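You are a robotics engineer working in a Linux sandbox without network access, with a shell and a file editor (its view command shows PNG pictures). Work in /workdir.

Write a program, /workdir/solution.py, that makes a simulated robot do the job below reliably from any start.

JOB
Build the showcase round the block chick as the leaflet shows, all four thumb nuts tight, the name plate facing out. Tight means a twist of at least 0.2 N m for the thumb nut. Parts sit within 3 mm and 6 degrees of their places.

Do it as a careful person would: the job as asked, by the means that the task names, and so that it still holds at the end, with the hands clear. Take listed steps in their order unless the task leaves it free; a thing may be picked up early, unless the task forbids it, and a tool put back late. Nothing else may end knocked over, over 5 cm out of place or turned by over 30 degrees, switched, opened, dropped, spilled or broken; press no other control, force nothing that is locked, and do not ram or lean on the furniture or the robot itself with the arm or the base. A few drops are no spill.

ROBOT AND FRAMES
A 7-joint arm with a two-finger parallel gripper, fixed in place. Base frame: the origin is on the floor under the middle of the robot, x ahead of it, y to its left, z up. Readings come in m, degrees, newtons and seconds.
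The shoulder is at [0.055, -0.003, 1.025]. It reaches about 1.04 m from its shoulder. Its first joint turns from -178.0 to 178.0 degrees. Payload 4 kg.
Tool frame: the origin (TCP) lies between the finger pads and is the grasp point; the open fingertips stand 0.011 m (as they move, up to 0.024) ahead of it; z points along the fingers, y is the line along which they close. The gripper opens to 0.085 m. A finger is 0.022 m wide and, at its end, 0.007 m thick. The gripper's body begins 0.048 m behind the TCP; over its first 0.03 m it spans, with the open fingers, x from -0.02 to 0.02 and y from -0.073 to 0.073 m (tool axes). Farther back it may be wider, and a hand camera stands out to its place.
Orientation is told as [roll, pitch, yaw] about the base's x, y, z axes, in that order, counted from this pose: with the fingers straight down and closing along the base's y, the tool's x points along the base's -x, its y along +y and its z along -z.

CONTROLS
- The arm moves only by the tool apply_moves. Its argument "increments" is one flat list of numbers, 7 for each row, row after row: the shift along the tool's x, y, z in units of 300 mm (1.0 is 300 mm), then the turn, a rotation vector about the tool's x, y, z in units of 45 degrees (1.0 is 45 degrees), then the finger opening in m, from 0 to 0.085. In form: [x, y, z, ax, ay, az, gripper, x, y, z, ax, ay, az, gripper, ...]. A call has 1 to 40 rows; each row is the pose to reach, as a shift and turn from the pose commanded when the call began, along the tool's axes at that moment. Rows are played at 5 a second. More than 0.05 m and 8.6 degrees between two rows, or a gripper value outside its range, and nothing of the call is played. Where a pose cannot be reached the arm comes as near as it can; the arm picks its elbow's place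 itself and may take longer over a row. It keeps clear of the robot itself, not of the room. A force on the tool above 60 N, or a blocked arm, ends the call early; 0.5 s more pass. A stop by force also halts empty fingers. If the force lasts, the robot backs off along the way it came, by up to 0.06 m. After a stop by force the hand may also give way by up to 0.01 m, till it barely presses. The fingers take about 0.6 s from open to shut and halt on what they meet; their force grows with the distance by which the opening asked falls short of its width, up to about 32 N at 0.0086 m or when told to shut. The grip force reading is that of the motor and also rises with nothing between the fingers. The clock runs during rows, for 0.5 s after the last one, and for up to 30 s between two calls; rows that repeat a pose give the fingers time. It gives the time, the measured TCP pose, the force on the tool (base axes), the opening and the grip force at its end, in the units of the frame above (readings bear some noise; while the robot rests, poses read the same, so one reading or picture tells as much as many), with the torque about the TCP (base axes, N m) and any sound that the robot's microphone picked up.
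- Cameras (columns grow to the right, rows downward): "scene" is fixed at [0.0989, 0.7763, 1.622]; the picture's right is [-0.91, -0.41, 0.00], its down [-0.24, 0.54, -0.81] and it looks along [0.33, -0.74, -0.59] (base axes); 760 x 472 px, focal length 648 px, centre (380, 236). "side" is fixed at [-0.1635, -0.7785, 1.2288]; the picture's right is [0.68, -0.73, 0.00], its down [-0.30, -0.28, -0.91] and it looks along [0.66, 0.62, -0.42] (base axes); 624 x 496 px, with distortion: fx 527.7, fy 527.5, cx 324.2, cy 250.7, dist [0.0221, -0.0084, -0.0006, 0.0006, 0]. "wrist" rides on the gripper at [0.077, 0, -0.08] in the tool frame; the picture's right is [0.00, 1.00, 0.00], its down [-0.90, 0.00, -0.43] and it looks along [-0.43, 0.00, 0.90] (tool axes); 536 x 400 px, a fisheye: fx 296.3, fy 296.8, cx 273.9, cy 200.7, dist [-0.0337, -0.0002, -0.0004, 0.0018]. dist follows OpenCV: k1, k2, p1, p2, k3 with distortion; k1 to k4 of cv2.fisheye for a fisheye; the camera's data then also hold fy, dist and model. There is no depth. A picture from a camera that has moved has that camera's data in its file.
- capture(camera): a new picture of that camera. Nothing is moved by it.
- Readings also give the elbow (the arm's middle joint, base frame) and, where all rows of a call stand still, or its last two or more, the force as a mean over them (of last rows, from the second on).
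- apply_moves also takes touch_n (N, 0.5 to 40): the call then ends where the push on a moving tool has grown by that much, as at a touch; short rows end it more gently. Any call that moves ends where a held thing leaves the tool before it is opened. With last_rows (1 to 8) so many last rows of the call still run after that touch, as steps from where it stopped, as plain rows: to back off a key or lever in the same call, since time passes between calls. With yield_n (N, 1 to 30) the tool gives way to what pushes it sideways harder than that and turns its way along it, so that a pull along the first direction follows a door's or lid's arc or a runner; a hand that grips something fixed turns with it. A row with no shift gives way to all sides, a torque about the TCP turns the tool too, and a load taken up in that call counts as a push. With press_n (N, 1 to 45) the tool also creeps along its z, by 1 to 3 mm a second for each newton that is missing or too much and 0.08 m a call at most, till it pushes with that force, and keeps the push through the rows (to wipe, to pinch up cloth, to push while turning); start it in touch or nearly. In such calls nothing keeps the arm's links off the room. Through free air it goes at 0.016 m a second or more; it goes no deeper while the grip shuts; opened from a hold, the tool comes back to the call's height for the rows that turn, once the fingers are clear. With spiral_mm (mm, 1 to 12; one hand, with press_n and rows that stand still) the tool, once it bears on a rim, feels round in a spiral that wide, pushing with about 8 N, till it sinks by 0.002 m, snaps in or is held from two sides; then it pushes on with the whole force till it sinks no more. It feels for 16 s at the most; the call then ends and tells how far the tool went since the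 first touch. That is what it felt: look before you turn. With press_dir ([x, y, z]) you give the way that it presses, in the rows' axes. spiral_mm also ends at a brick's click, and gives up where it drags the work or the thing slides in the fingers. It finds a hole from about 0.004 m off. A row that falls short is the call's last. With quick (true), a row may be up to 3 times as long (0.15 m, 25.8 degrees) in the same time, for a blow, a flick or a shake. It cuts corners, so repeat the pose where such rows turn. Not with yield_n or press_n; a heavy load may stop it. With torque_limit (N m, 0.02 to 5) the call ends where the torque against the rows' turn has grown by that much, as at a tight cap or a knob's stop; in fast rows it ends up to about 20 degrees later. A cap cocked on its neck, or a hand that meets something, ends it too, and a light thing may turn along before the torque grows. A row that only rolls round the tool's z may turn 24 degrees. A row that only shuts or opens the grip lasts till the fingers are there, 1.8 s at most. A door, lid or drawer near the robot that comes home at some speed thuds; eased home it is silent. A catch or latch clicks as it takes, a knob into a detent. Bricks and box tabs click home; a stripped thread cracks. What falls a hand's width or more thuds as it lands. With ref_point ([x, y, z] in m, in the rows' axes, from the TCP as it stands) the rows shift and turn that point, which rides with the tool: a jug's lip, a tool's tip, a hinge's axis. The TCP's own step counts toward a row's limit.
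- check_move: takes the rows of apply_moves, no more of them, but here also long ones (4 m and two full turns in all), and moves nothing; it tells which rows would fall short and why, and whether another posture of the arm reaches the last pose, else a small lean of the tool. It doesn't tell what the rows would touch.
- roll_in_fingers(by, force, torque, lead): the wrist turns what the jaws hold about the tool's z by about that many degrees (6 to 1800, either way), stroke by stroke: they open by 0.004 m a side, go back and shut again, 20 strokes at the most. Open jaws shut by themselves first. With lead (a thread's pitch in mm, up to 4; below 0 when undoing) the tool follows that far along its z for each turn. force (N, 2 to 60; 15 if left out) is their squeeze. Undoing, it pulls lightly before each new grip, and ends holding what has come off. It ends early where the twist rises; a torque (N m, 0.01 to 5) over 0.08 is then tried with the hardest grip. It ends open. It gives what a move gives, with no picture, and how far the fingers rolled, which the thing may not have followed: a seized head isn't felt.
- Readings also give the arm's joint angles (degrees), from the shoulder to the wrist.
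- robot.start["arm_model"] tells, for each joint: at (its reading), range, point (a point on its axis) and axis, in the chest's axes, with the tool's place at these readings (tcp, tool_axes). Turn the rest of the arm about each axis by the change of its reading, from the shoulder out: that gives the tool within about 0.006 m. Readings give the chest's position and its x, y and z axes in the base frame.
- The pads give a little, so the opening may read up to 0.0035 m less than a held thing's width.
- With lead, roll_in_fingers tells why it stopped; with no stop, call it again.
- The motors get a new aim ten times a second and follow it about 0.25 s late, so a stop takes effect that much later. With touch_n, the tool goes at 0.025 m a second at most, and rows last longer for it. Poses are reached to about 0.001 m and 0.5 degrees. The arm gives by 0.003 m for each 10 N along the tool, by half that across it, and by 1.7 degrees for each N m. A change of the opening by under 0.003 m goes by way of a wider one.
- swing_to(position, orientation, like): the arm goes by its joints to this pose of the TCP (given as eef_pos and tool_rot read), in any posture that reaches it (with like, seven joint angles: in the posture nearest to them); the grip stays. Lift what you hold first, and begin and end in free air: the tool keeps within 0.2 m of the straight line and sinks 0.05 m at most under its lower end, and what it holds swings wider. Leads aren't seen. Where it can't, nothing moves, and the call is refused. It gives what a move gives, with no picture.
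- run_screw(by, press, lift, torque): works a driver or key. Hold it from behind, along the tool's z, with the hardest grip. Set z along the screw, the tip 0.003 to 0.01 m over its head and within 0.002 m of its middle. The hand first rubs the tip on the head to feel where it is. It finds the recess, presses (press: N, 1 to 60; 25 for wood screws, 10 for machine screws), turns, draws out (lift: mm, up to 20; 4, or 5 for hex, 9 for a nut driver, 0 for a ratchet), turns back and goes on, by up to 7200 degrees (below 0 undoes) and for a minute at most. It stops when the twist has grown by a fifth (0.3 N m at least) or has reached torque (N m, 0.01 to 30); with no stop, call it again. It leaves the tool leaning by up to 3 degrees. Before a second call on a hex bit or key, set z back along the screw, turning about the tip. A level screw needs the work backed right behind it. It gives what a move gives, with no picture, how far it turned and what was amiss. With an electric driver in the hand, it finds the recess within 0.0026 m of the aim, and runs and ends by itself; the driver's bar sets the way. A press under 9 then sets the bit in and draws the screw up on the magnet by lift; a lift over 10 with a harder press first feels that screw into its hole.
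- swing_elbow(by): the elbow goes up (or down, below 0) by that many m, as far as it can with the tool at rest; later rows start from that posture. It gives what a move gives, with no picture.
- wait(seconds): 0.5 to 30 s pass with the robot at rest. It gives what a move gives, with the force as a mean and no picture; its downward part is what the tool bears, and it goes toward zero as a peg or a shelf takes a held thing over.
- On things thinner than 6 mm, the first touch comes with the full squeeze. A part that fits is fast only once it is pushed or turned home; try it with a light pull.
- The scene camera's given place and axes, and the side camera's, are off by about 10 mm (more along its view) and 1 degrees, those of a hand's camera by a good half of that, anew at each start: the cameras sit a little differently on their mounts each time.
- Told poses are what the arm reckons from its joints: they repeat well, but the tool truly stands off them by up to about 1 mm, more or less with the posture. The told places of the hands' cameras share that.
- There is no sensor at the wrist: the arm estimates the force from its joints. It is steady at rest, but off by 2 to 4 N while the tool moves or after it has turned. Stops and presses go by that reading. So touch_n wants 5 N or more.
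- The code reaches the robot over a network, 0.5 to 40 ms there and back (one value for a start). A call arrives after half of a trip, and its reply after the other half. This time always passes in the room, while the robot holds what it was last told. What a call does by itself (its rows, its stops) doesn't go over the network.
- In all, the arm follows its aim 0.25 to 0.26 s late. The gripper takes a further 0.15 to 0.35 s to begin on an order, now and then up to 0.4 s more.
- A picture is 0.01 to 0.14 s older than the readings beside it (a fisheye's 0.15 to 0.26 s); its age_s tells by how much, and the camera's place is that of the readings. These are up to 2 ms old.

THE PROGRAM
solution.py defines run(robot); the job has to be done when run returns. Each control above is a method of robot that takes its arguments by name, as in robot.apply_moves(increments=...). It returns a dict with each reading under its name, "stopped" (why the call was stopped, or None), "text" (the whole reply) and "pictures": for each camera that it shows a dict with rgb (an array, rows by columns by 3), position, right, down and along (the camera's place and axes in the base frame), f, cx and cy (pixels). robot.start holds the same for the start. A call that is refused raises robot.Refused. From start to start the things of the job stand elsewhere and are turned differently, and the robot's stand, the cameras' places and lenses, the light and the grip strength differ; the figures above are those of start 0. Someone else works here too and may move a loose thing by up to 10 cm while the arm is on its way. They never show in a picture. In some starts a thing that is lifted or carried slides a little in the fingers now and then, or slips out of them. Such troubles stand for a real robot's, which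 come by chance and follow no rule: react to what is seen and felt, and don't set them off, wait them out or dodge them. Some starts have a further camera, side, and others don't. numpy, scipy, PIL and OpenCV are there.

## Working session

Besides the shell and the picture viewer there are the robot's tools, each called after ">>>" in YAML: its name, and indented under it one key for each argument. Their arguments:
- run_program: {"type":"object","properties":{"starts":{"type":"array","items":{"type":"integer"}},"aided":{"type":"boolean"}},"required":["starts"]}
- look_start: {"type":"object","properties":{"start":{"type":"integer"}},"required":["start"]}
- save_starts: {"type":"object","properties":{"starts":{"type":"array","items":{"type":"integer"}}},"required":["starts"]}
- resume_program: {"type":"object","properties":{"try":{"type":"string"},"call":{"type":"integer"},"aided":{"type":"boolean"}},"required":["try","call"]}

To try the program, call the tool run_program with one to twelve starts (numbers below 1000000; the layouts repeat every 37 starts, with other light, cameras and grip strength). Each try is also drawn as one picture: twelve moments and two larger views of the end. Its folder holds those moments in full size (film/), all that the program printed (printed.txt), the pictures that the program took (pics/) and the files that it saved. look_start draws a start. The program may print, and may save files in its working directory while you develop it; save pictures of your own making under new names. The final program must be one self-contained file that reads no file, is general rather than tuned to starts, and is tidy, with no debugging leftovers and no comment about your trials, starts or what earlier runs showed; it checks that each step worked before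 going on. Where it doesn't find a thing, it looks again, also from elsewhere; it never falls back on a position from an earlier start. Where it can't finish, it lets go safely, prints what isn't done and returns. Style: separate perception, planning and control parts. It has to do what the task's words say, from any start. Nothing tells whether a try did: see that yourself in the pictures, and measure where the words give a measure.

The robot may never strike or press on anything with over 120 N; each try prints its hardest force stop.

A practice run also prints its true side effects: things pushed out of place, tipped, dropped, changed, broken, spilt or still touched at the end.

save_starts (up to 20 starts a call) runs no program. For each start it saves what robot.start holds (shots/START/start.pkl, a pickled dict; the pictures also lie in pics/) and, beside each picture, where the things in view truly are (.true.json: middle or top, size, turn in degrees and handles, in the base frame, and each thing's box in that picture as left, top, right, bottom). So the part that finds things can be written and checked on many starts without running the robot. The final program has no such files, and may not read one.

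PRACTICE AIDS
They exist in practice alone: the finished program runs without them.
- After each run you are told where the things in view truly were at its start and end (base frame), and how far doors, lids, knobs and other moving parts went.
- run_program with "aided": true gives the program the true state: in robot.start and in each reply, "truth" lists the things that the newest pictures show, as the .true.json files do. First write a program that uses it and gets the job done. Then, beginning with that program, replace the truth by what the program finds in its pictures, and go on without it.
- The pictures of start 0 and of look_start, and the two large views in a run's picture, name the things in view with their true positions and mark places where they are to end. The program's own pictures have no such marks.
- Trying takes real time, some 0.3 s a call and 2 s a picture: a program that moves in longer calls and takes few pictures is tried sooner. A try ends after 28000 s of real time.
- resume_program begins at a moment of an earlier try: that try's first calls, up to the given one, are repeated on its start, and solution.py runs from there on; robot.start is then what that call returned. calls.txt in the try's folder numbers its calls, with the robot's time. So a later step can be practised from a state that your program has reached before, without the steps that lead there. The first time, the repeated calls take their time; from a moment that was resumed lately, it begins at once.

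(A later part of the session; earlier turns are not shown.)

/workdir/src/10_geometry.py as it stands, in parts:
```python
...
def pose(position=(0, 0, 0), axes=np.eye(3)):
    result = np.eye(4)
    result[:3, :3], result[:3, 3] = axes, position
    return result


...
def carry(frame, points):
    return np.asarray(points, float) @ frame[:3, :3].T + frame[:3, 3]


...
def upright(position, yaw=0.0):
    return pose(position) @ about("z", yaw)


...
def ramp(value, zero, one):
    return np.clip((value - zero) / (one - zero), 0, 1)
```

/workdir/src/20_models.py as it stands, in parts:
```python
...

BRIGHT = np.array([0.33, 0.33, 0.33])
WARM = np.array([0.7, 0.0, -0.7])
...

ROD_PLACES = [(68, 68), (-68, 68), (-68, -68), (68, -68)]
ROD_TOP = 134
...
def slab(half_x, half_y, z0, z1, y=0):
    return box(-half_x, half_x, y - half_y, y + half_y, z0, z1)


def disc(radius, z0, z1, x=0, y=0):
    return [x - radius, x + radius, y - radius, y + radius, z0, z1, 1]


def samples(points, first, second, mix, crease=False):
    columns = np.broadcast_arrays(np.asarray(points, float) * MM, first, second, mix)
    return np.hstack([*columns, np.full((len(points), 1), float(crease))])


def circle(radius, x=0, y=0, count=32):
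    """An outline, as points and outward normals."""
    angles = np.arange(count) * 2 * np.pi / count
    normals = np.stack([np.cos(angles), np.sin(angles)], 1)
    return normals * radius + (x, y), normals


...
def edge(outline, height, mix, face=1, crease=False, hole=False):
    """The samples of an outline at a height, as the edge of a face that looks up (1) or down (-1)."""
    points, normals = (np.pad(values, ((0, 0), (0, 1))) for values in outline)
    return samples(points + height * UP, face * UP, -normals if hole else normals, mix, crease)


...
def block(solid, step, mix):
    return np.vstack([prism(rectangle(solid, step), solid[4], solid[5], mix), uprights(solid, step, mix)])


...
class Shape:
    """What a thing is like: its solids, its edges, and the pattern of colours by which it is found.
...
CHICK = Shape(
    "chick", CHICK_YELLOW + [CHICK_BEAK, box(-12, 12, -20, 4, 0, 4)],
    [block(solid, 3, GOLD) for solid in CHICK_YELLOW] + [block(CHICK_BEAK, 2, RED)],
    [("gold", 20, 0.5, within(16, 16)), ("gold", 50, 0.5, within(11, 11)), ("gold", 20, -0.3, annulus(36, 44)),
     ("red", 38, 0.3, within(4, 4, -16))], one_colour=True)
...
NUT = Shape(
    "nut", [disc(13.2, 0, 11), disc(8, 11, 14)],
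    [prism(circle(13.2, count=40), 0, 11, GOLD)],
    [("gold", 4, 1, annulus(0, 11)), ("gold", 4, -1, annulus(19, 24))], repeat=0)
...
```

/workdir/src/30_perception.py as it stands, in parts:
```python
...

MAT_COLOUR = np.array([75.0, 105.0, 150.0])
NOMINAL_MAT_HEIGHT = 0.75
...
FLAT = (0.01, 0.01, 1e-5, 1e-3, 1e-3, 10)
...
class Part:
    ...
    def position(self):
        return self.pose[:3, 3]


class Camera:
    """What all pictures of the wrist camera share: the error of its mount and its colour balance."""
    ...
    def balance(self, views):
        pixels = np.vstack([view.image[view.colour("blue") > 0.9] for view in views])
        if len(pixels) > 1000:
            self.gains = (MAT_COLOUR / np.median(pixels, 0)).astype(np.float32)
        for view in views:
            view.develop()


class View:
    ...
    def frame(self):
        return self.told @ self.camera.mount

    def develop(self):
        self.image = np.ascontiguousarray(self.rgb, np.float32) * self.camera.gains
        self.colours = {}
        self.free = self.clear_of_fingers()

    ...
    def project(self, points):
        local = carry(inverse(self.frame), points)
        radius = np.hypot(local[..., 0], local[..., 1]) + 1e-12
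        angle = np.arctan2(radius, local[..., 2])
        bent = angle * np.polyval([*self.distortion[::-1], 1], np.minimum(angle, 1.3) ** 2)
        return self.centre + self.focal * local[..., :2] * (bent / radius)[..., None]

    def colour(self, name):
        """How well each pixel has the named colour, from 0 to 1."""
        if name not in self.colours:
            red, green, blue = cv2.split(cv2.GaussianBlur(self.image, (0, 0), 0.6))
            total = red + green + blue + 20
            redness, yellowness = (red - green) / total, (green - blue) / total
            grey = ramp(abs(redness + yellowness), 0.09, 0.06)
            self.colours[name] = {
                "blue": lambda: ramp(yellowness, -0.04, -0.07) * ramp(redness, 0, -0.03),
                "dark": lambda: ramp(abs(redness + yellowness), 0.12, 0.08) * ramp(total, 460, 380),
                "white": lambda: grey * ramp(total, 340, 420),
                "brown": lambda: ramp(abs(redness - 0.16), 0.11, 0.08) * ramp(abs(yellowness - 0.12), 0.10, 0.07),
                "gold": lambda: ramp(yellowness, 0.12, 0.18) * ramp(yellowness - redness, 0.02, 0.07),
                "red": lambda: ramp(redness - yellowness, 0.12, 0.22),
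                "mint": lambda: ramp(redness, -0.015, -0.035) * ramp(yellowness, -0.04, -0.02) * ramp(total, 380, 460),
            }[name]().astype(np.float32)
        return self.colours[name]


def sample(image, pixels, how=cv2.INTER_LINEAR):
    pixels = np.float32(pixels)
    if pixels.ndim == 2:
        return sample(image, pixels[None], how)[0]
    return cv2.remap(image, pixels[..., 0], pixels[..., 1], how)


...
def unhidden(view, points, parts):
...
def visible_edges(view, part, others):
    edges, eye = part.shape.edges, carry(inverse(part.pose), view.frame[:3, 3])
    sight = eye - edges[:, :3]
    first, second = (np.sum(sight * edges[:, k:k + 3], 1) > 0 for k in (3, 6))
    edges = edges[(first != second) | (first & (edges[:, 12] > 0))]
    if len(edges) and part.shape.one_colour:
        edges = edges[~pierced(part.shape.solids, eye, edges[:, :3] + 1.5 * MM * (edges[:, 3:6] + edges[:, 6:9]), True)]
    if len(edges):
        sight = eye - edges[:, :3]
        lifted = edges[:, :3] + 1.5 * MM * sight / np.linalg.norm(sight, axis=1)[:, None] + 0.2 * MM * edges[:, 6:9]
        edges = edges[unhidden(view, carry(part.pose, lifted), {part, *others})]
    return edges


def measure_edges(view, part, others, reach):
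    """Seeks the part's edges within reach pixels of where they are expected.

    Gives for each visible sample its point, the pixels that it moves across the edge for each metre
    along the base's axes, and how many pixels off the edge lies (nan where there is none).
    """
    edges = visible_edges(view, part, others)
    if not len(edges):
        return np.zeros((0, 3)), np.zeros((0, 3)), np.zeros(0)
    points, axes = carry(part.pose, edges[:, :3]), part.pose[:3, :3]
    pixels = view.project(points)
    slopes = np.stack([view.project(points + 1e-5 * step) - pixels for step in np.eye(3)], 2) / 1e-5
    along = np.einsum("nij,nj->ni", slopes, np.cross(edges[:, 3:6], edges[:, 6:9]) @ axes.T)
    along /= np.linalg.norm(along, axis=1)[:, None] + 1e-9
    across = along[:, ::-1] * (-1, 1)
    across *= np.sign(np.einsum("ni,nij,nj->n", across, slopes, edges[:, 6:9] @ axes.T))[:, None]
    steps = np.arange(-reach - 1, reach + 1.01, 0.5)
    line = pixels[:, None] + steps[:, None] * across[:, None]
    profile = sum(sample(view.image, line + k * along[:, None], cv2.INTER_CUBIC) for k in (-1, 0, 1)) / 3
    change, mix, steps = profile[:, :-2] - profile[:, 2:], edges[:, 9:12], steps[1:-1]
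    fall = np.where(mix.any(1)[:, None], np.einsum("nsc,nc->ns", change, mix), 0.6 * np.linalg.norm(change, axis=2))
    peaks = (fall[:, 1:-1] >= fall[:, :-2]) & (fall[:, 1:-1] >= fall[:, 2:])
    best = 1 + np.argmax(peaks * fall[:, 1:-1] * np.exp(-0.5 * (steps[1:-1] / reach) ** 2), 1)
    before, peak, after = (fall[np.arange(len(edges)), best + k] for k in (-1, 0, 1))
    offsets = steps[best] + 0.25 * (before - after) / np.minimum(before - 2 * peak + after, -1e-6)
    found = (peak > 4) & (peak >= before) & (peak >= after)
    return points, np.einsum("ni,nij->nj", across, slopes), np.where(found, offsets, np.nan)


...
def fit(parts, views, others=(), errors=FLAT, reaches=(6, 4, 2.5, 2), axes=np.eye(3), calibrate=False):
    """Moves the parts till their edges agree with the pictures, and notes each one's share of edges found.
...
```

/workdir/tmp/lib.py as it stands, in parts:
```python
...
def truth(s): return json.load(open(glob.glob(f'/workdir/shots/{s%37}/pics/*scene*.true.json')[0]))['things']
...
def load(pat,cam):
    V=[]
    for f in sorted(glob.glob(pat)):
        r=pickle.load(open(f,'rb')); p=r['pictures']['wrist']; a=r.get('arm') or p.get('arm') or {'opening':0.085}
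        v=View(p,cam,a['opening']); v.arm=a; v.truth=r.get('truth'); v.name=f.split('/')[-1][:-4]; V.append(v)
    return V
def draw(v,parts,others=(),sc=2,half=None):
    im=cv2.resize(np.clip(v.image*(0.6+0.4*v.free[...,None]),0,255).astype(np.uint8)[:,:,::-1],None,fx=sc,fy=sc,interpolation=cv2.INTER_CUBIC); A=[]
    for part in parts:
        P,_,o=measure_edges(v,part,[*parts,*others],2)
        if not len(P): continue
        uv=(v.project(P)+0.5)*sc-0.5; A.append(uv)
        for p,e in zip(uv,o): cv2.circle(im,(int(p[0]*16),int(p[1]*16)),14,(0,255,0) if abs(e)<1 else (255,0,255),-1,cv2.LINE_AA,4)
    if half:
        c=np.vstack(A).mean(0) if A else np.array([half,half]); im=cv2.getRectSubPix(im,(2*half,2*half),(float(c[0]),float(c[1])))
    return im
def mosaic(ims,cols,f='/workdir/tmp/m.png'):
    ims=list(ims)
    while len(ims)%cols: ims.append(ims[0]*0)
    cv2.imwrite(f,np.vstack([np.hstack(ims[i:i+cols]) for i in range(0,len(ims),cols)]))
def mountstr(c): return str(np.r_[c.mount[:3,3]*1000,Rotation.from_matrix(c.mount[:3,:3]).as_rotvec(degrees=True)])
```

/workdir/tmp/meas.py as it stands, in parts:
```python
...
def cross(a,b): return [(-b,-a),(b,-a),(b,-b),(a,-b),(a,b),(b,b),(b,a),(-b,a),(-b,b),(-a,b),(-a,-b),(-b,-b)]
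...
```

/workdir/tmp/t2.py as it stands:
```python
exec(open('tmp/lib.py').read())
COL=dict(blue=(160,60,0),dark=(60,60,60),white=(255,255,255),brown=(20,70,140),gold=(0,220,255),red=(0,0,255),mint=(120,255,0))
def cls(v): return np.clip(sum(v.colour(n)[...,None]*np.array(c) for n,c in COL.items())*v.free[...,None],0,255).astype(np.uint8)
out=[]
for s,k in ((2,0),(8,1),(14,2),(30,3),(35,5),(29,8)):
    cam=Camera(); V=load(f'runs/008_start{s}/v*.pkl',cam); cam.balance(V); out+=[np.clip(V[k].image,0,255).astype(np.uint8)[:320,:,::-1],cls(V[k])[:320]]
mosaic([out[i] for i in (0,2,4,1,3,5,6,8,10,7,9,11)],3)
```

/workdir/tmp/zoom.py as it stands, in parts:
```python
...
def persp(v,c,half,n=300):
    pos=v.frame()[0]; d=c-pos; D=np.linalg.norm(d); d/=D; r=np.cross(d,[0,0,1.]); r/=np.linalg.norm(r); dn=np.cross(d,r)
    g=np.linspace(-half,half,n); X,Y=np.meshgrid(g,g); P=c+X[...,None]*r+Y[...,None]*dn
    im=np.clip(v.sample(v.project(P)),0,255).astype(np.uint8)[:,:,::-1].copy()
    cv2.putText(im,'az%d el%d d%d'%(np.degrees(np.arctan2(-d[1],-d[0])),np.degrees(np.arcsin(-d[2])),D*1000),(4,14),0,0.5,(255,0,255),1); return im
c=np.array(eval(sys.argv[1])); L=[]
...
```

View /workdir/tmp/m.png

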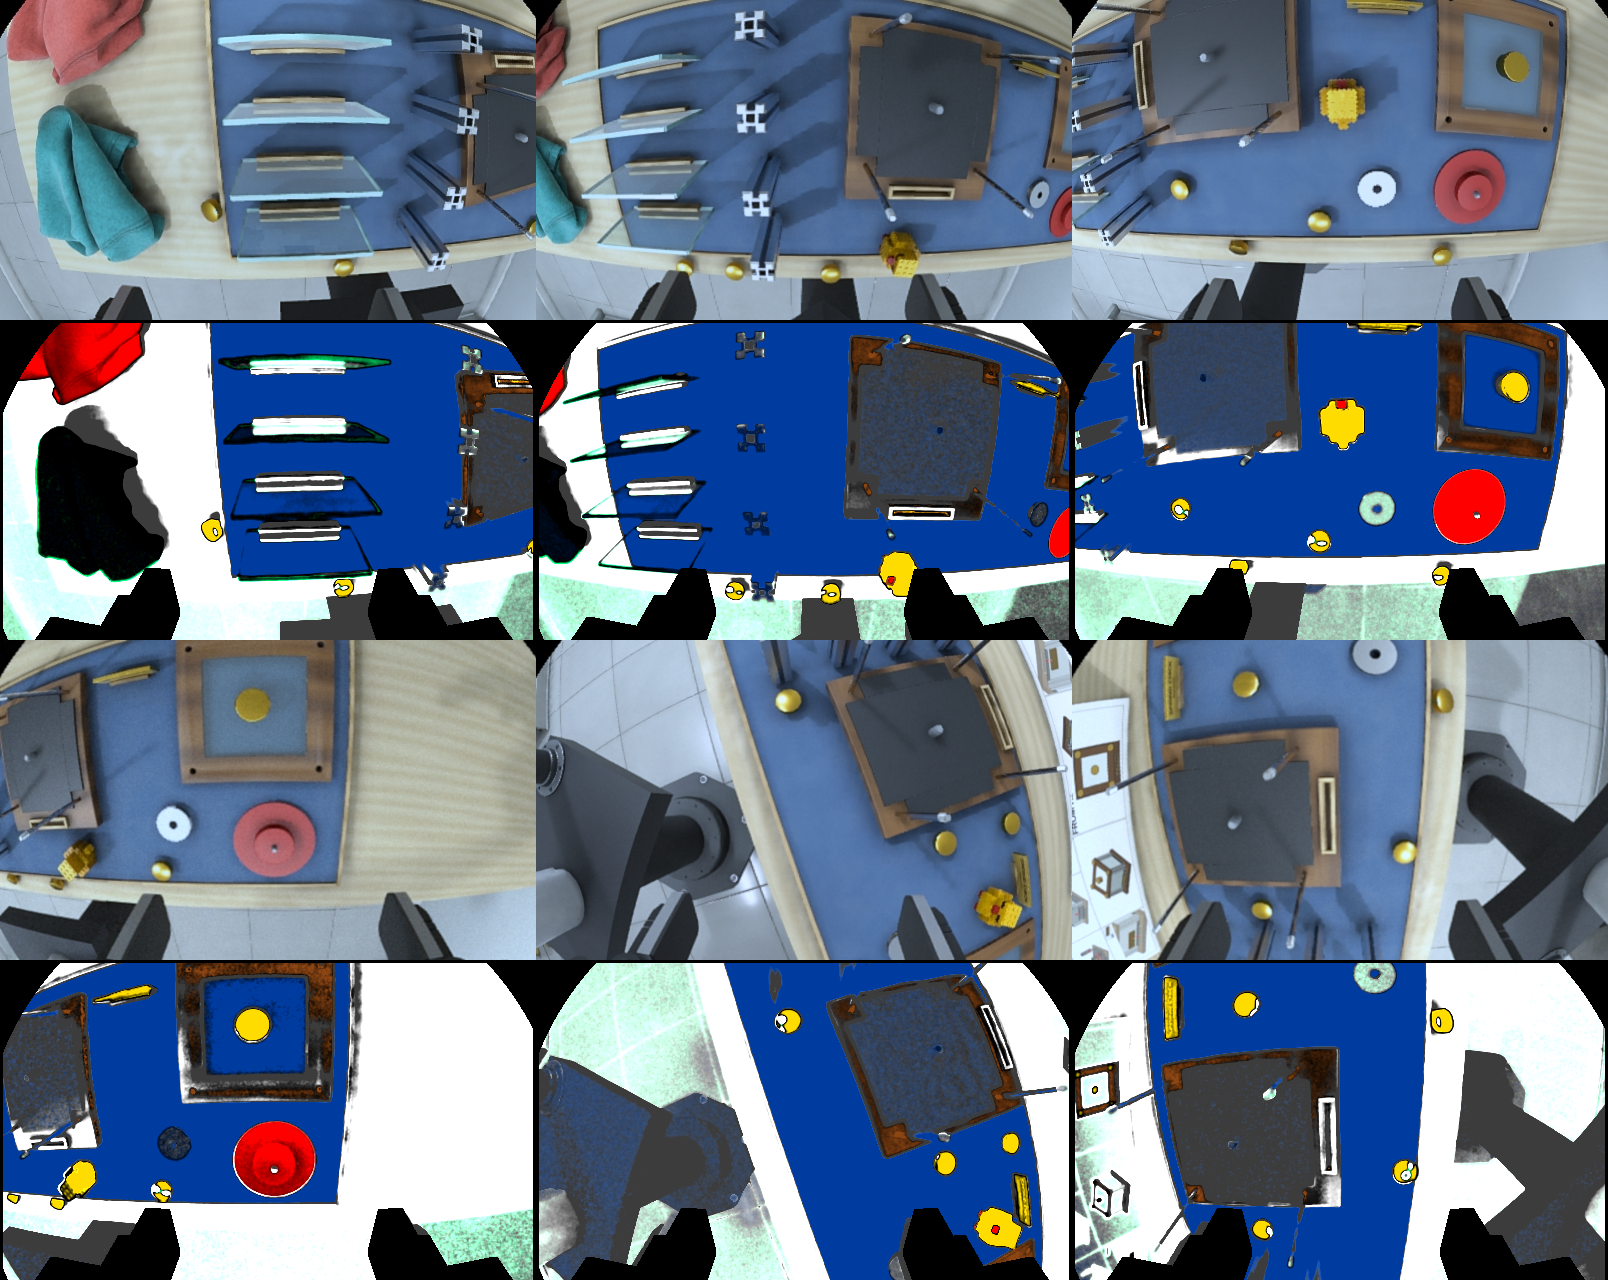

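```bash
cd /workdir; sed -i 's/np.array(\[75.0, 105.0, 150.0\])/np.array([84.0, 106.0, 132.0])/' src/30_perception.py; python3 tmp/t2.py; cat > tmp/t3.py <<'E'
exec(open('tmp/lib.py').read())
import collections; D=collections.defaultdict(list)
for s in (2,8,13,14,15,29,30,35):
    cam=Camera(); V=load(f'runs/008_start{s}/v*.pkl',cam); cam.balance(V); T=truth(s); parts=[]
    for t in T:
        for n,sh in dict(base=BASE,lid=LID,turntable=TURNTABLE,post=POST,pane=PANE,bearing=BEARING,plate=PLATE,nut=NUT,chick=CHICK).items():
            if n in t['name'] and t['tilt']<3: parts.append(Part(sh,upright([*t['centre'][:2],t['foot_top_z'][0]],t['yaw'])@pose([0,{'base':0.01,'chick':-0.004}.get(n,0),0])))
    big=[p for p in parts if p.shape in(BASE,LID,TURNTABLE)]; fit(big,V,reaches=(12,9,6,4,3,2,2),calibrate=True,errors=(1e-3,1e-3,1e-5,1e-3,1e-3,1))
    print(s,mountstr(cam),big[0].position[2].round(4),end=' ')
    for p in parts:
        p.pose[2,3]+=0 if p in big else big[0].position[2]-0.749
        fit([p],V,parts); print('%s %.2f'%(p.shape.name[:4],p.quality),end=' ')
        pts={'base':[('deck',[(x,y,21) for x in(-45,45,20) for y in (-70,30,70)]),('brown',[(x,-98,18) for x in(-70,-55,55,70)])],'lid':[('brown',[(x,y,8) for x in(-50,0,50) for y in(-68,68)])],'turntable':[('red',[(35,0,6),(-35,0,6),(0,35,6)])],
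         'post':[('post',[(x,y,100) for x in(-7,7) for y in(-7,7)])],'pane':[('pane',[(x,0,95) for x in(-40,0,40)])],'bearing':[('brg',[(13,0,10),(-13,0,10)])],'name plate':[('plate',[(x,0,28) for x in(-20,0,20)])],'nut':[('nut',[(x,y,13) for x in(-6,0,6) for y in(-6,0,6)])],'chick':[('chick',[(x,y,52) for x in(-6,6) for y in(-6,6)]),('beak',[(0,-17,41)])]}[p.shape.name]
        for n,P in pts:
            P=carry(p.pose,np.array(P)*MM)
            for v in V: D[n]+=list(sample(v.image,v.project(P))[unhidden(v,P+0.002*UP,parts)])
    print()
for n,c in D.items():
    c=np.array(c); tot=c.sum(1)+20; q=lambda x:np.percentile(x,[5,25,50,75,95])
    print('%6s'%n,'tot',q(tot).round(),'red',q((c[:,0]-c[:,1])/tot*100).round(1),'yel',q((c[:,1]-c[:,2])/tot*100).round(1))
E
python3 tmp/t3.py
```

```text
2 [ 5.97 -8.01 12.27 -0.2   0.25 -0.01] 0.7503 base 0.93 bear 0.94 turn 0.88 chic 0.79 lid 0.93 post 0.86 pane 0.89 post 0.81 pane 0.95 post 0.85 pane 0.94 post 0.82 pane 0.95 name 0.92 nut 0.81 
8 [ 3.37 -3.48  5.74 -0.19  0.19 -0.35] 0.7503 base 0.94 bear 0.98 turn 0.94 chic 0.83 lid 0.97 post 0.87 pane 0.88 post 0.84 pane 0.93 post 0.88 pane 1.00 post 0.89 pane 0.95 name 0.90 nut 0.81 
13 [-4.36  2.38 -1.11 -0.15 -0.09  0.04] 0.749 base 0.92 bear 0.95 turn 0.94 chic 0.80 lid 0.92 post 0.87 pane 0.91 post 0.86 pane 0.91 post 0.87 pane 0.83 post 0.79 pane 1.00 name 0.94 nut 0.70 nut 0.61 
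14 [-0.61 -7.38  6.75 -0.69  0.17  0.33] 0.7509 base 0.85 bear 0.99 turn 0.94 chic 0.80 lid 0.94 post 0.86 pane 0.92 post 0.85 pane 0.97 post 0.85 pane 0.97 post 0.79 pane 0.99 name 0.93 nut 0.70 
15 [-2.1   2.02  3.75 -0.28 -0.23 -0.24] 0.7501 base 0.92 bear 0.98 turn 0.90 lid 0.95 post 0.90 pane 0.95 post 0.88 pane 0.97 post 0.86 pane 0.99 post 0.85 pane 0.99 name 0.96 nut 0.68 nut 0.66 
29 [ 2.05  1.54 10.8   0.07  0.44  0.59] 0.7493 base 0.93 bear 0.99 turn 0.97 lid 0.92 post 0.83 pane 0.92 post 0.85 pane 0.95 post 0.87 pane 0.92 post 0.70 pane 0.96 name 0.95 nut 0.66 nut 0.64 
30 [ 0.13  1.52  5.1  -0.25  0.04  0.44] 0.7485 base 0.91 bear 0.99 turn 0.96 chic 0.71 lid 0.94 post 0.79 pane 0.90 post 0.84 pane 0.96 post 0.85 pane 0.89 post 0.81 pane 1.00 name 0.97 
35 [ 5.44  0.55 -0.23 -0.59 -0.05 -0.28] 0.7492 base 0.91 bear 0.96 turn 0.88 chic 0.80 lid 0.86 post 0.86 pane 0.94 post 0.85 pane 0.94 post 0.86 pane 0.99 post 0.76 pane 0.99 name 0.95 nut 0.53 nut 0.61 
  deck tot [181. 202. 226. 263. 355.] red [-1.5 -1.1 -0.9 -0.7 -0.3] yel [-0.5 -0.2  0.1  0.4  0.8]
 brown tot [247. 295. 327. 366. 434.] red [ 4.8  8.7 10.2 10.9 11.6] yel [ 4.   7.8  9.1 10.2 11.1]
   brg tot [442. 504. 584. 720. 776.] red [-1.1 -0.9 -0.6 -0.3  0.8] yel [-0.6  0.   0.4  0.7  1.1]
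   red tot [256. 290. 318. 355. 416.] red [22.  30.2 36.3 38.2 41.6] yel [0.8 1.3 1.7 2.  2.5]
 chick tot [390. 468. 509. 556. 592.] red [ 2.4  4.9  6.6 10.4 12.9] yel [17.5 22.7 26.3 31.  35.5]
  beak tot [151. 214. 252. 309. 477.] red [12.4 30.9 38.9 42.9 49.9] yel [ 1.5  3.2  3.9  7.9 20.3]
  post tot [546. 615. 699. 734. 769.] red [-1.  -0.8 -0.6 -0.2  0.7] yel [-0.6 -0.1  0.4  0.8  1.3]
  pane tot [604. 646. 675. 708. 742.] red [-6.6 -5.2 -4.2 -3.  -1.2] yel [-0.3  0.5  0.9  1.3  1.9]
 plate tot [295. 323. 354. 388. 477.] red [4.1 5.5 6.8 7.7 8.5] yel [10.4 14.  17.7 20.2 22.8]
   nut tot [310. 375. 490. 611. 704.] red [-0.3  2.4  5.8  9.4 10.1] yel [ 4.5 12.9 19.1 24.7 25.7]
```

View /workdir/tmp/m.png

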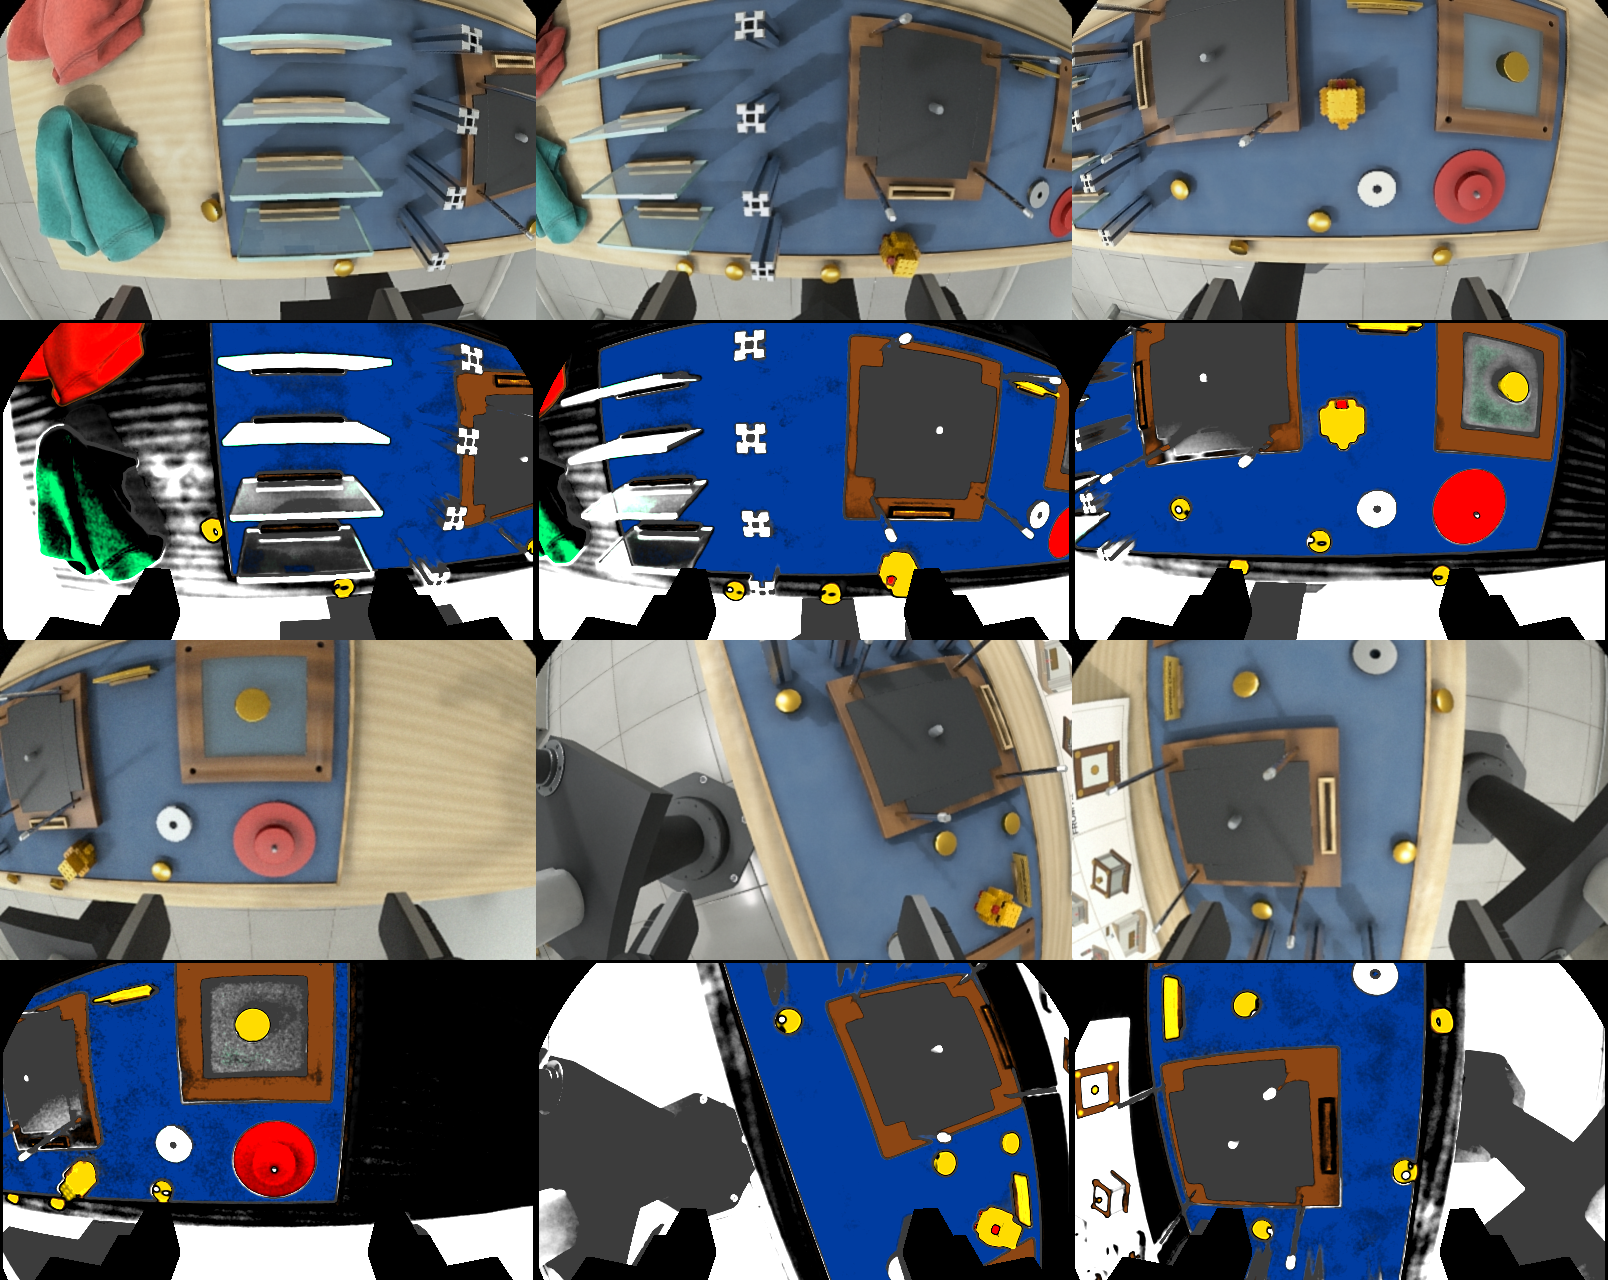

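```bash
cd /workdir; python3 - <<'E'
import re
s=open('src/30_perception.py').read()
a=s.index('            grey = ramp'); b=s.index('            }[name]()')
s=s[:a]+'''            grey = ramp(np.hypot(redness + 0.007, yellowness), 0.04, 0.02)
            self.colours[name] = {
                "blue": lambda: ramp(yellowness, -0.025, -0.05) * ramp(redness, 0, -0.025),
                "dark": lambda: grey * ramp(total, 460, 380),
                "white": lambda: grey * ramp(total, 360, 440),
                "brown": lambda: ramp(abs(redness - 0.11), 0.07, 0.045) * ramp(abs(yellowness - 0.09), 0.07, 0.05),
                "gold": lambda: ramp(yellowness, 0.1, 0.14) * ramp(yellowness - redness, 0.03, 0.07),
                "red": lambda: ramp(redness - yellowness, 0.1, 0.2),
                "mint": lambda: ramp(redness, -0.01, -0.025) * ramp(yellowness, -0.03, -0.01) * ramp(total, 460, 580),
'''+s[b:]
open('src/30_perception.py','w').write(s)
E
cat >> tmp/lib.py <<'E'
def persp(v,c,half,n=260,parts=()):
    pos=v.frame[:3,3]; d=c-pos; D=np.linalg.norm(d); d/=D; r=np.cross(d,[0,0,1.]); r/=np.linalg.norm(r); dn=np.cross(d,r)
    g=np.linspace(-half,half,n); X,Y=np.meshgrid(g,g); P=c+X[...,None]*r+Y[...,None]*dn
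    im=np.clip(sample(v.image,v.project(P),cv2.INTER_CUBIC),0,255).astype(np.uint8)[:,:,::-1].copy()
    for part in parts:
        Q,_,o=measure_edges(v,part,parts,2); Q=Q-pos; Q=Q*(D/(Q@d))[:,None]
        for x,y,e in zip(Q@r,Q@dn,o): cv2.circle(im,(int((x/half+1)/2*(n-1)*16),int((y/half+1)/2*(n-1)*16)),16,(0,255,0) if abs(e)<1 else (255,0,255),-1,cv2.LINE_AA,4)
    cv2.putText(im,'az%d el%d d%d'%(np.degrees(np.arctan2(-d[1],-d[0])),np.degrees(np.arcsin(-d[2])),D*1000),(4,14),0,0.5,(255,0,255),1); return im
def zoom(V,c,half,k=6,parts=(),n=260):
    c=np.array(c,float); L=sorted((np.linalg.norm(c-v.frame[:3,3]),i) for i,v in enumerate(V) if sample(v.free,v.project(c[None]))[0]>0.5)
    ims=[persp(V[i],c,half,n,parts) for _,i in L[:k]]
    return ims+[np.zeros((n,n,3),np.uint8)]*(k-len(ims))
NAMES=dict(base=BASE,lid=LID,turntable=TURNTABLE,post=POST,pane=PANE,bearing=BEARING,plate=PLATE,nut=NUT,chick=CHICK)
def trueparts(T):
    out=[]
    for t in T:
        for n,sh in NAMES.items():
            if n in t['name']: p=Part(sh,upright([*t['centre'][:2],t['centre'][2]-sh.height/2],t['yaw'])@pose([0,{'base':0.01,'chick':-0.004}.get(n,0),0])); p.t=t; out.append(p)
    return out
def calibrated(s,pat=None):
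    cam=Camera(); V=load(pat or f'/workdir/runs/008_start{s}/v*.pkl',cam); cam.balance(V); parts=trueparts(truth(s))
    big=[p for p in parts if p.shape in(BASE,LID,TURNTABLE)]; fit(big,V,reaches=(12,9,6,4,3,2,2),calibrate=True,errors=(1e-3,1e-3,1e-5,1e-3,1e-3,1))
    return cam,V,parts
E
cat > tmp/t4.py <<'E'
exec(open('tmp/lib.py').read())
cam,V,P=calibrated(36,'runs/004_start36/v*.pkl'); print(mountstr(cam),P[0].position)
ims=zoom(V,[0.604,0.108,0.756],0.022)
for s in (14,30,2):
    cam,V,P=calibrated(s); t=[p.t for p in P if p.shape is NUT and p.t['tilt']>10][0]; print(t); ims+=zoom(V,t['centre'],0.03)
for s in (15,29):
    cam,V,P=calibrated(s); t=[p.t for p in P if p.shape is CHICK][0]; print(t); ims+=zoom(V,t['centre'],0.05)
mosaic(ims,6)
E
python3 tmp/t4.py
```

```text
[ 0.84  1.7  -9.36 -0.19 -0.26 -0.25] [ 0.52 -0.01  0.75]
{'name': 'thumb nut', 'centre': [0.344, 0.226, 0.75], 'size': [0.027, 0.027, 0.014], 'yaw': -75.0, 'tilt': 30, 'foot_top_z': [0.735, 0.765], 'box': [281, 292, 295, 306]}
{'name': 'thumb nut', 'centre': [0.304, 0.02, 0.75], 'size': [0.027, 0.027, 0.014], 'yaw': -75.0, 'tilt': 33, 'foot_top_z': [0.734, 0.766], 'box': [400, 360, 417, 377]}
{'name': 'thumb nut', 'centre': [0.387, 0.291, 0.75], 'size': [0.027, 0.027, 0.014], 'yaw': -16.0, 'tilt': 32, 'foot_top_z': [0.735, 0.766], 'box': [278, 145, 289, 151]}
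{'name': 'block chick', 'centre': [0.416, 0.144, 0.771], 'size': [0.04, 0.048, 0.054], 'yaw': -77.0, 'tilt': 10, 'foot_top_z': [0.739, 0.803], 'box': [293, 250, 319, 278]}
{'name': 'block chick', 'centre': [0.564, -0.005, 0.766], 'size': [0.04, 0.048, 0.054], 'yaw': -129.0, 'tilt': 37, 'foot_top_z': [0.73, 0.802], 'box': [369, 389, 406, 423]}
```

View /workdir/tmp/m.png

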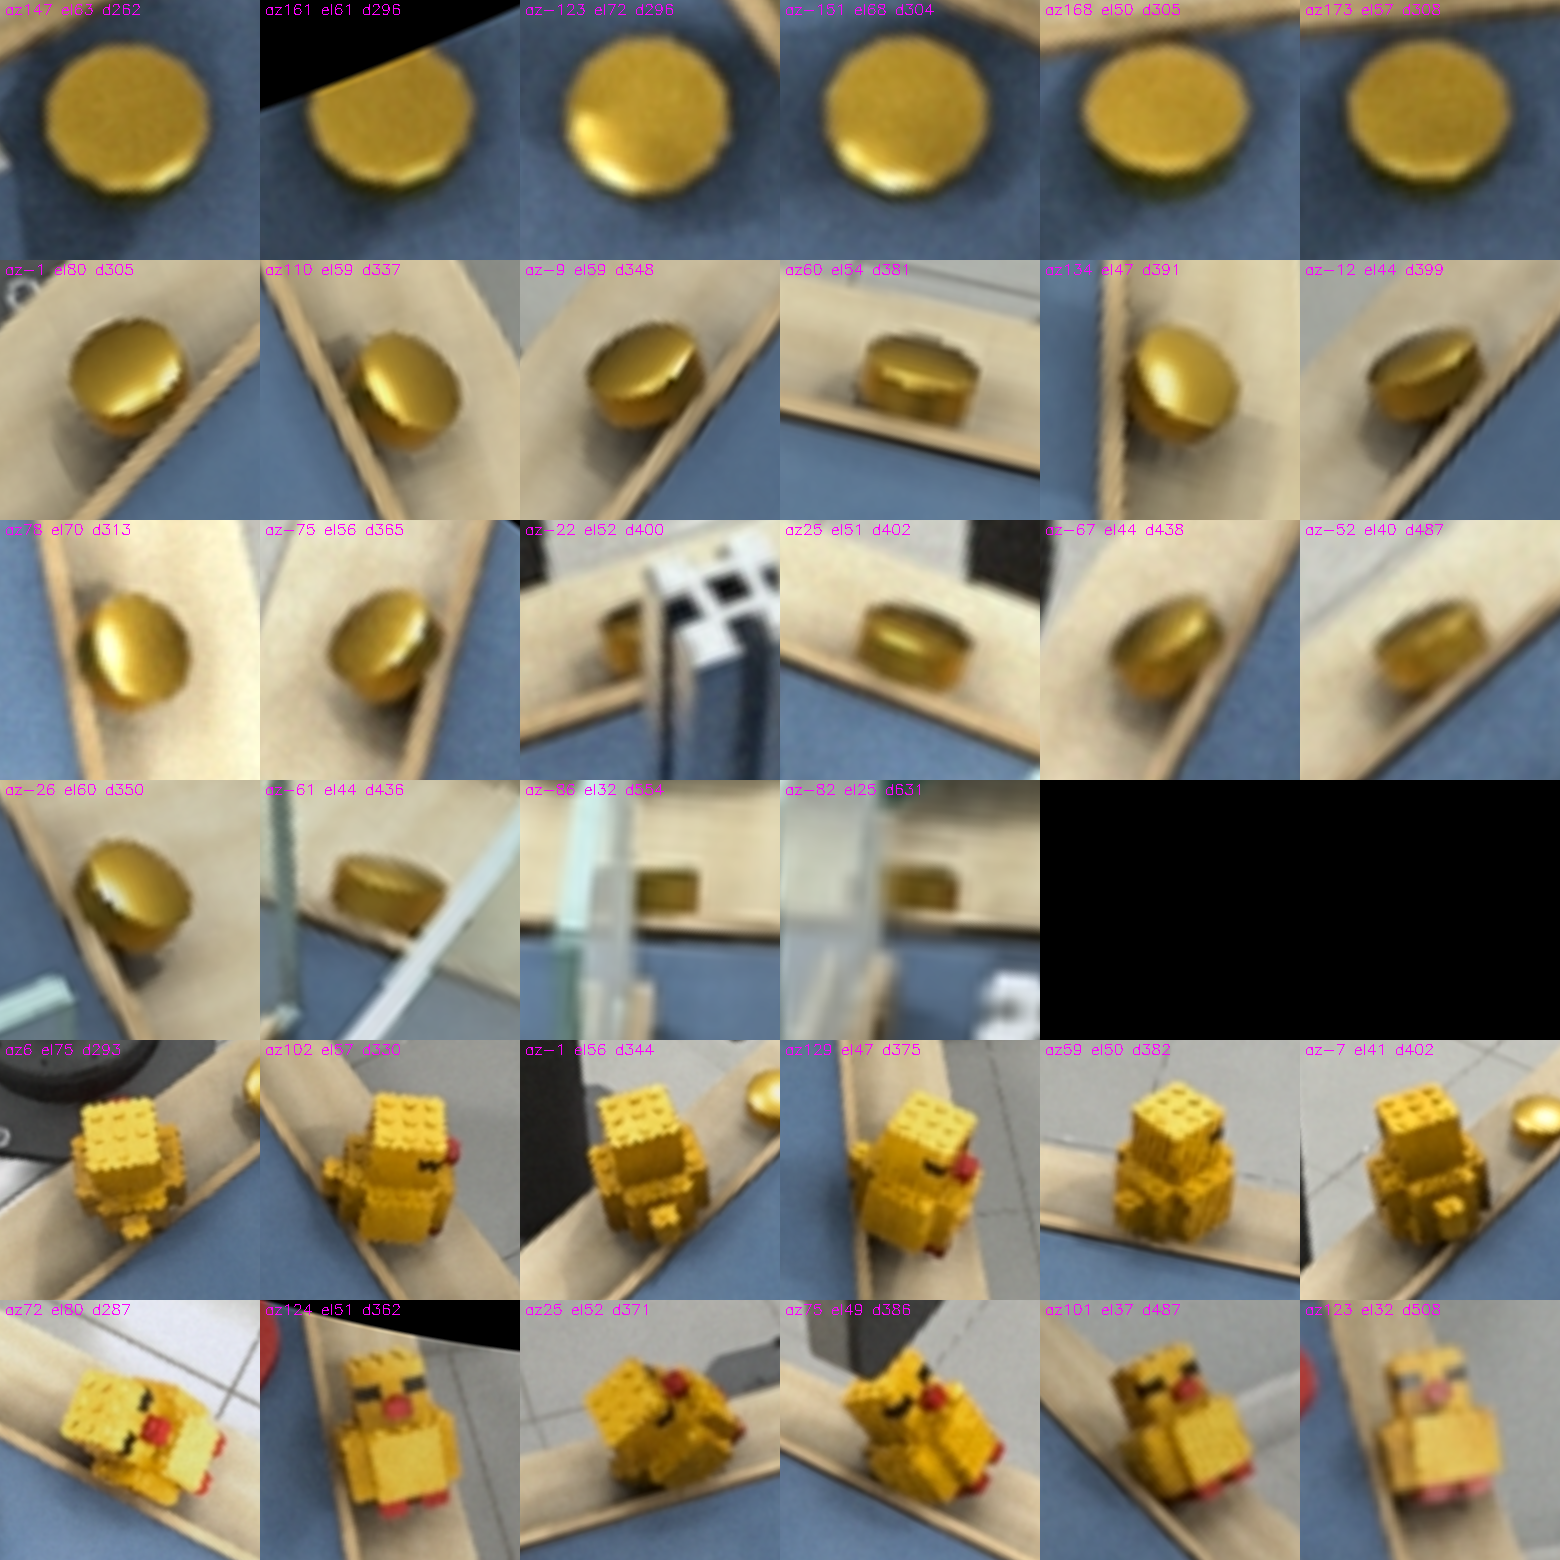

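```bash
cd /workdir; python3 - <<'E'
s=open('src/20_models.py').read()
a=s.index('BRIGHT = '); b=s.index('ROD_PLACES')
s=s[:a]+'''BRIGHT = np.array([0.33, 0.33, 0.33, 0.0])  # weights of red, green, blue and yellowness
WARM = np.array([0.7, 0.0, -0.7, 0.0])
RED = np.array([0.8, -0.4, -0.4, 0.0])
GOLD = np.array([0.0, 0.0, 0.0, 1.0])
MINT = np.array([-0.2, 0.8, -0.2, 0.0])
ANY = np.zeros(4)

'''+s[b:]
s=s.replace('''    columns = np.broadcast_arrays(np.asarray(points, float) * MM, first, second, mix)
    return np.hstack([*columns, np.full((len(points), 1), float(crease))])''','''    columns = np.broadcast_arrays(np.asarray(points, float) * MM, first, second)
    return np.hstack([*columns, np.tile([*mix, crease], (len(points), 1))])''')
open('src/20_models.py','w').write(s)
s=open('src/30_perception.py').read()
s=s.replace('''        self.image = np.ascontiguousarray(self.rgb, np.float32) * self.camera.gains
''','''        rgb = np.float32(self.rgb) * self.camera.gains
        self.image = np.dstack([rgb, 400 * (rgb[..., 1] - rgb[..., 2]) / (rgb.sum(2) + 60)])
''').replace('view.image[view.colour("blue") > 0.9]','view.rgb[view.colour("blue") > 0.9]').replace('red, green, blue = cv2.split(cv2.GaussianBlur(self.image','red, green, blue, _ = cv2.split(cv2.GaussianBlur(self.image').replace('edges[:, 12] > 0','edges[:, 13] > 0').replace('edges[:, 9:12]','edges[:, 9:13]')
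open('src/30_perception.py','w').write(s)
s=open('tmp/lib.py').read().replace('np.clip(v.image*','np.clip(v.image[...,:3]*').replace('sample(v.image,v.project(P),cv2.INTER_CUBIC),','sample(v.image,v.project(P),cv2.INTER_CUBIC)[...,:3],')
s+='''
def tune(make,par,cases,rounds=3,errors=FLAT):
    """cases: (part, views, others); Gauss-Newton on the dimensions by finite differences of a robust score"""
    def score(par):
        sh=make(**par); t=[]
        for p,V,O in cases:
            q=Part(sh,p.pose.copy()); fit([q],V,O,errors=errors,reaches=(2.5,2.5))
            t+=[np.exp(-0.5*(np.nan_to_num(measure_edges(v,q,O,2.5)[2],nan=9)/0.6)**2) for v in V]
        return np.concatenate(t).mean()
    best=score(par); print('start',round(best,3))
    for d in (2,1,0.5,0.25)[-rounds:]:
        for k in par:
            for sg in (1,-1):
                while True:
                    t=dict(par); t[k]+=sg*d; s=score(t)
                    if s>best+1e-4: best,par=s,t
                    else: break
    print(round(best,3),par); return par
def near(V,p,k=8):
    return sorted([v for v in V if sample(v.free,v.project(p.position[None]))[0]>0.5],key=lambda v:np.linalg.norm(v.frame[:3,3]-p.position))[:k]
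'''
open('tmp/lib.py','w').write(s)
E
cat > tmp/t5.py <<'E'
exec(open('tmp/lib.py').read())
S={36:calibrated(36,'runs/004_start36/v*.pkl')}
for s in (2,8,13,14,30,35,15,29): S[s]=calibrated(s)
def cases(sh,k=6,n=99):
    out=[]
    for s,(cam,V,P) in S.items():
        for p in P:
            if p.shape is sh and p.t['tilt']<3:
                p.pose[2,3]=p.t['foot_top_z'][0]+P[0].position[2]-0.749; O=[q for q in P if q is not p]; W=near(V,p,k); fit([p],W,O); out.append((p,W,O))
    return out[:n]
def nut(r,h,rb,b): return Shape('n',[disc(13.2,0,11)],[edge(circle(r,count=40),h,GOLD),edge(circle(rb,count=40),b,GOLD,face=-1)])
tune(nut,dict(r=13.2,h=11,rb=13.2,b=0),cases(NUT))
def chick(hw,hh,bw,bl,b0,b1,ww,wl,w0,w1,t0,t1,tw,ty,k0,k1,kw,ky):
    Y=[slab(hw,hw,28,hh),slab(bw,bl,b0,b1),slab(ww,wl,w0,w1),slab(tw,tw,t0,t1,ty)]; K=slab(kw,kw,k0,k1,-ky)
    return Shape('c',Y+[K],[block(s,3,GOLD) for s in Y]+[block(K,2,RED)],one_colour=True)
C=cases(CHICK,8,4)
par=tune(chick,dict(hw=12,hh=52,bw=12,bl=20,b0=4,b1=28,ww=20,wl=12,w0=4,w1=28,t0=16,t1=28,tw=4,ty=24,k0=34,k1=41,kw=4,ky=16),C,4)
p,W,O=C[0]; q=Part(chick(**par),p.pose); fit([q],W,O); print(q.position,q.quality); mosaic(zoom(W,q.position+[0,0,0.026],0.04,8,[q],380),4)
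E
time python3 tmp/t5.py
```

```text
start 0.409
0.712 {'r': 13.95, 'h': 11.5, 'rb': 11.2, 'b': 0}
start 0.438
0.569 {'hw': 13.0, 'hh': 55.5, 'bw': 12, 'bl': 20.75, 'b0': 4.75, 'b1': 30.75, 'ww': 20.25, 'wl': 12.5, 'w0': 5.75, 'w1': 34, 't0': 13.5, 't1': 27.75, 'tw': 4.5, 'ty': 24, 'k0': 34.75, 'k1': 44, 'kw': 4, 'ky': 16}
[ 0.48 -0.17  0.75] 0.7777777777777778
real	0m54.593s
user	1m36.478s
sys	0m0.634s
```

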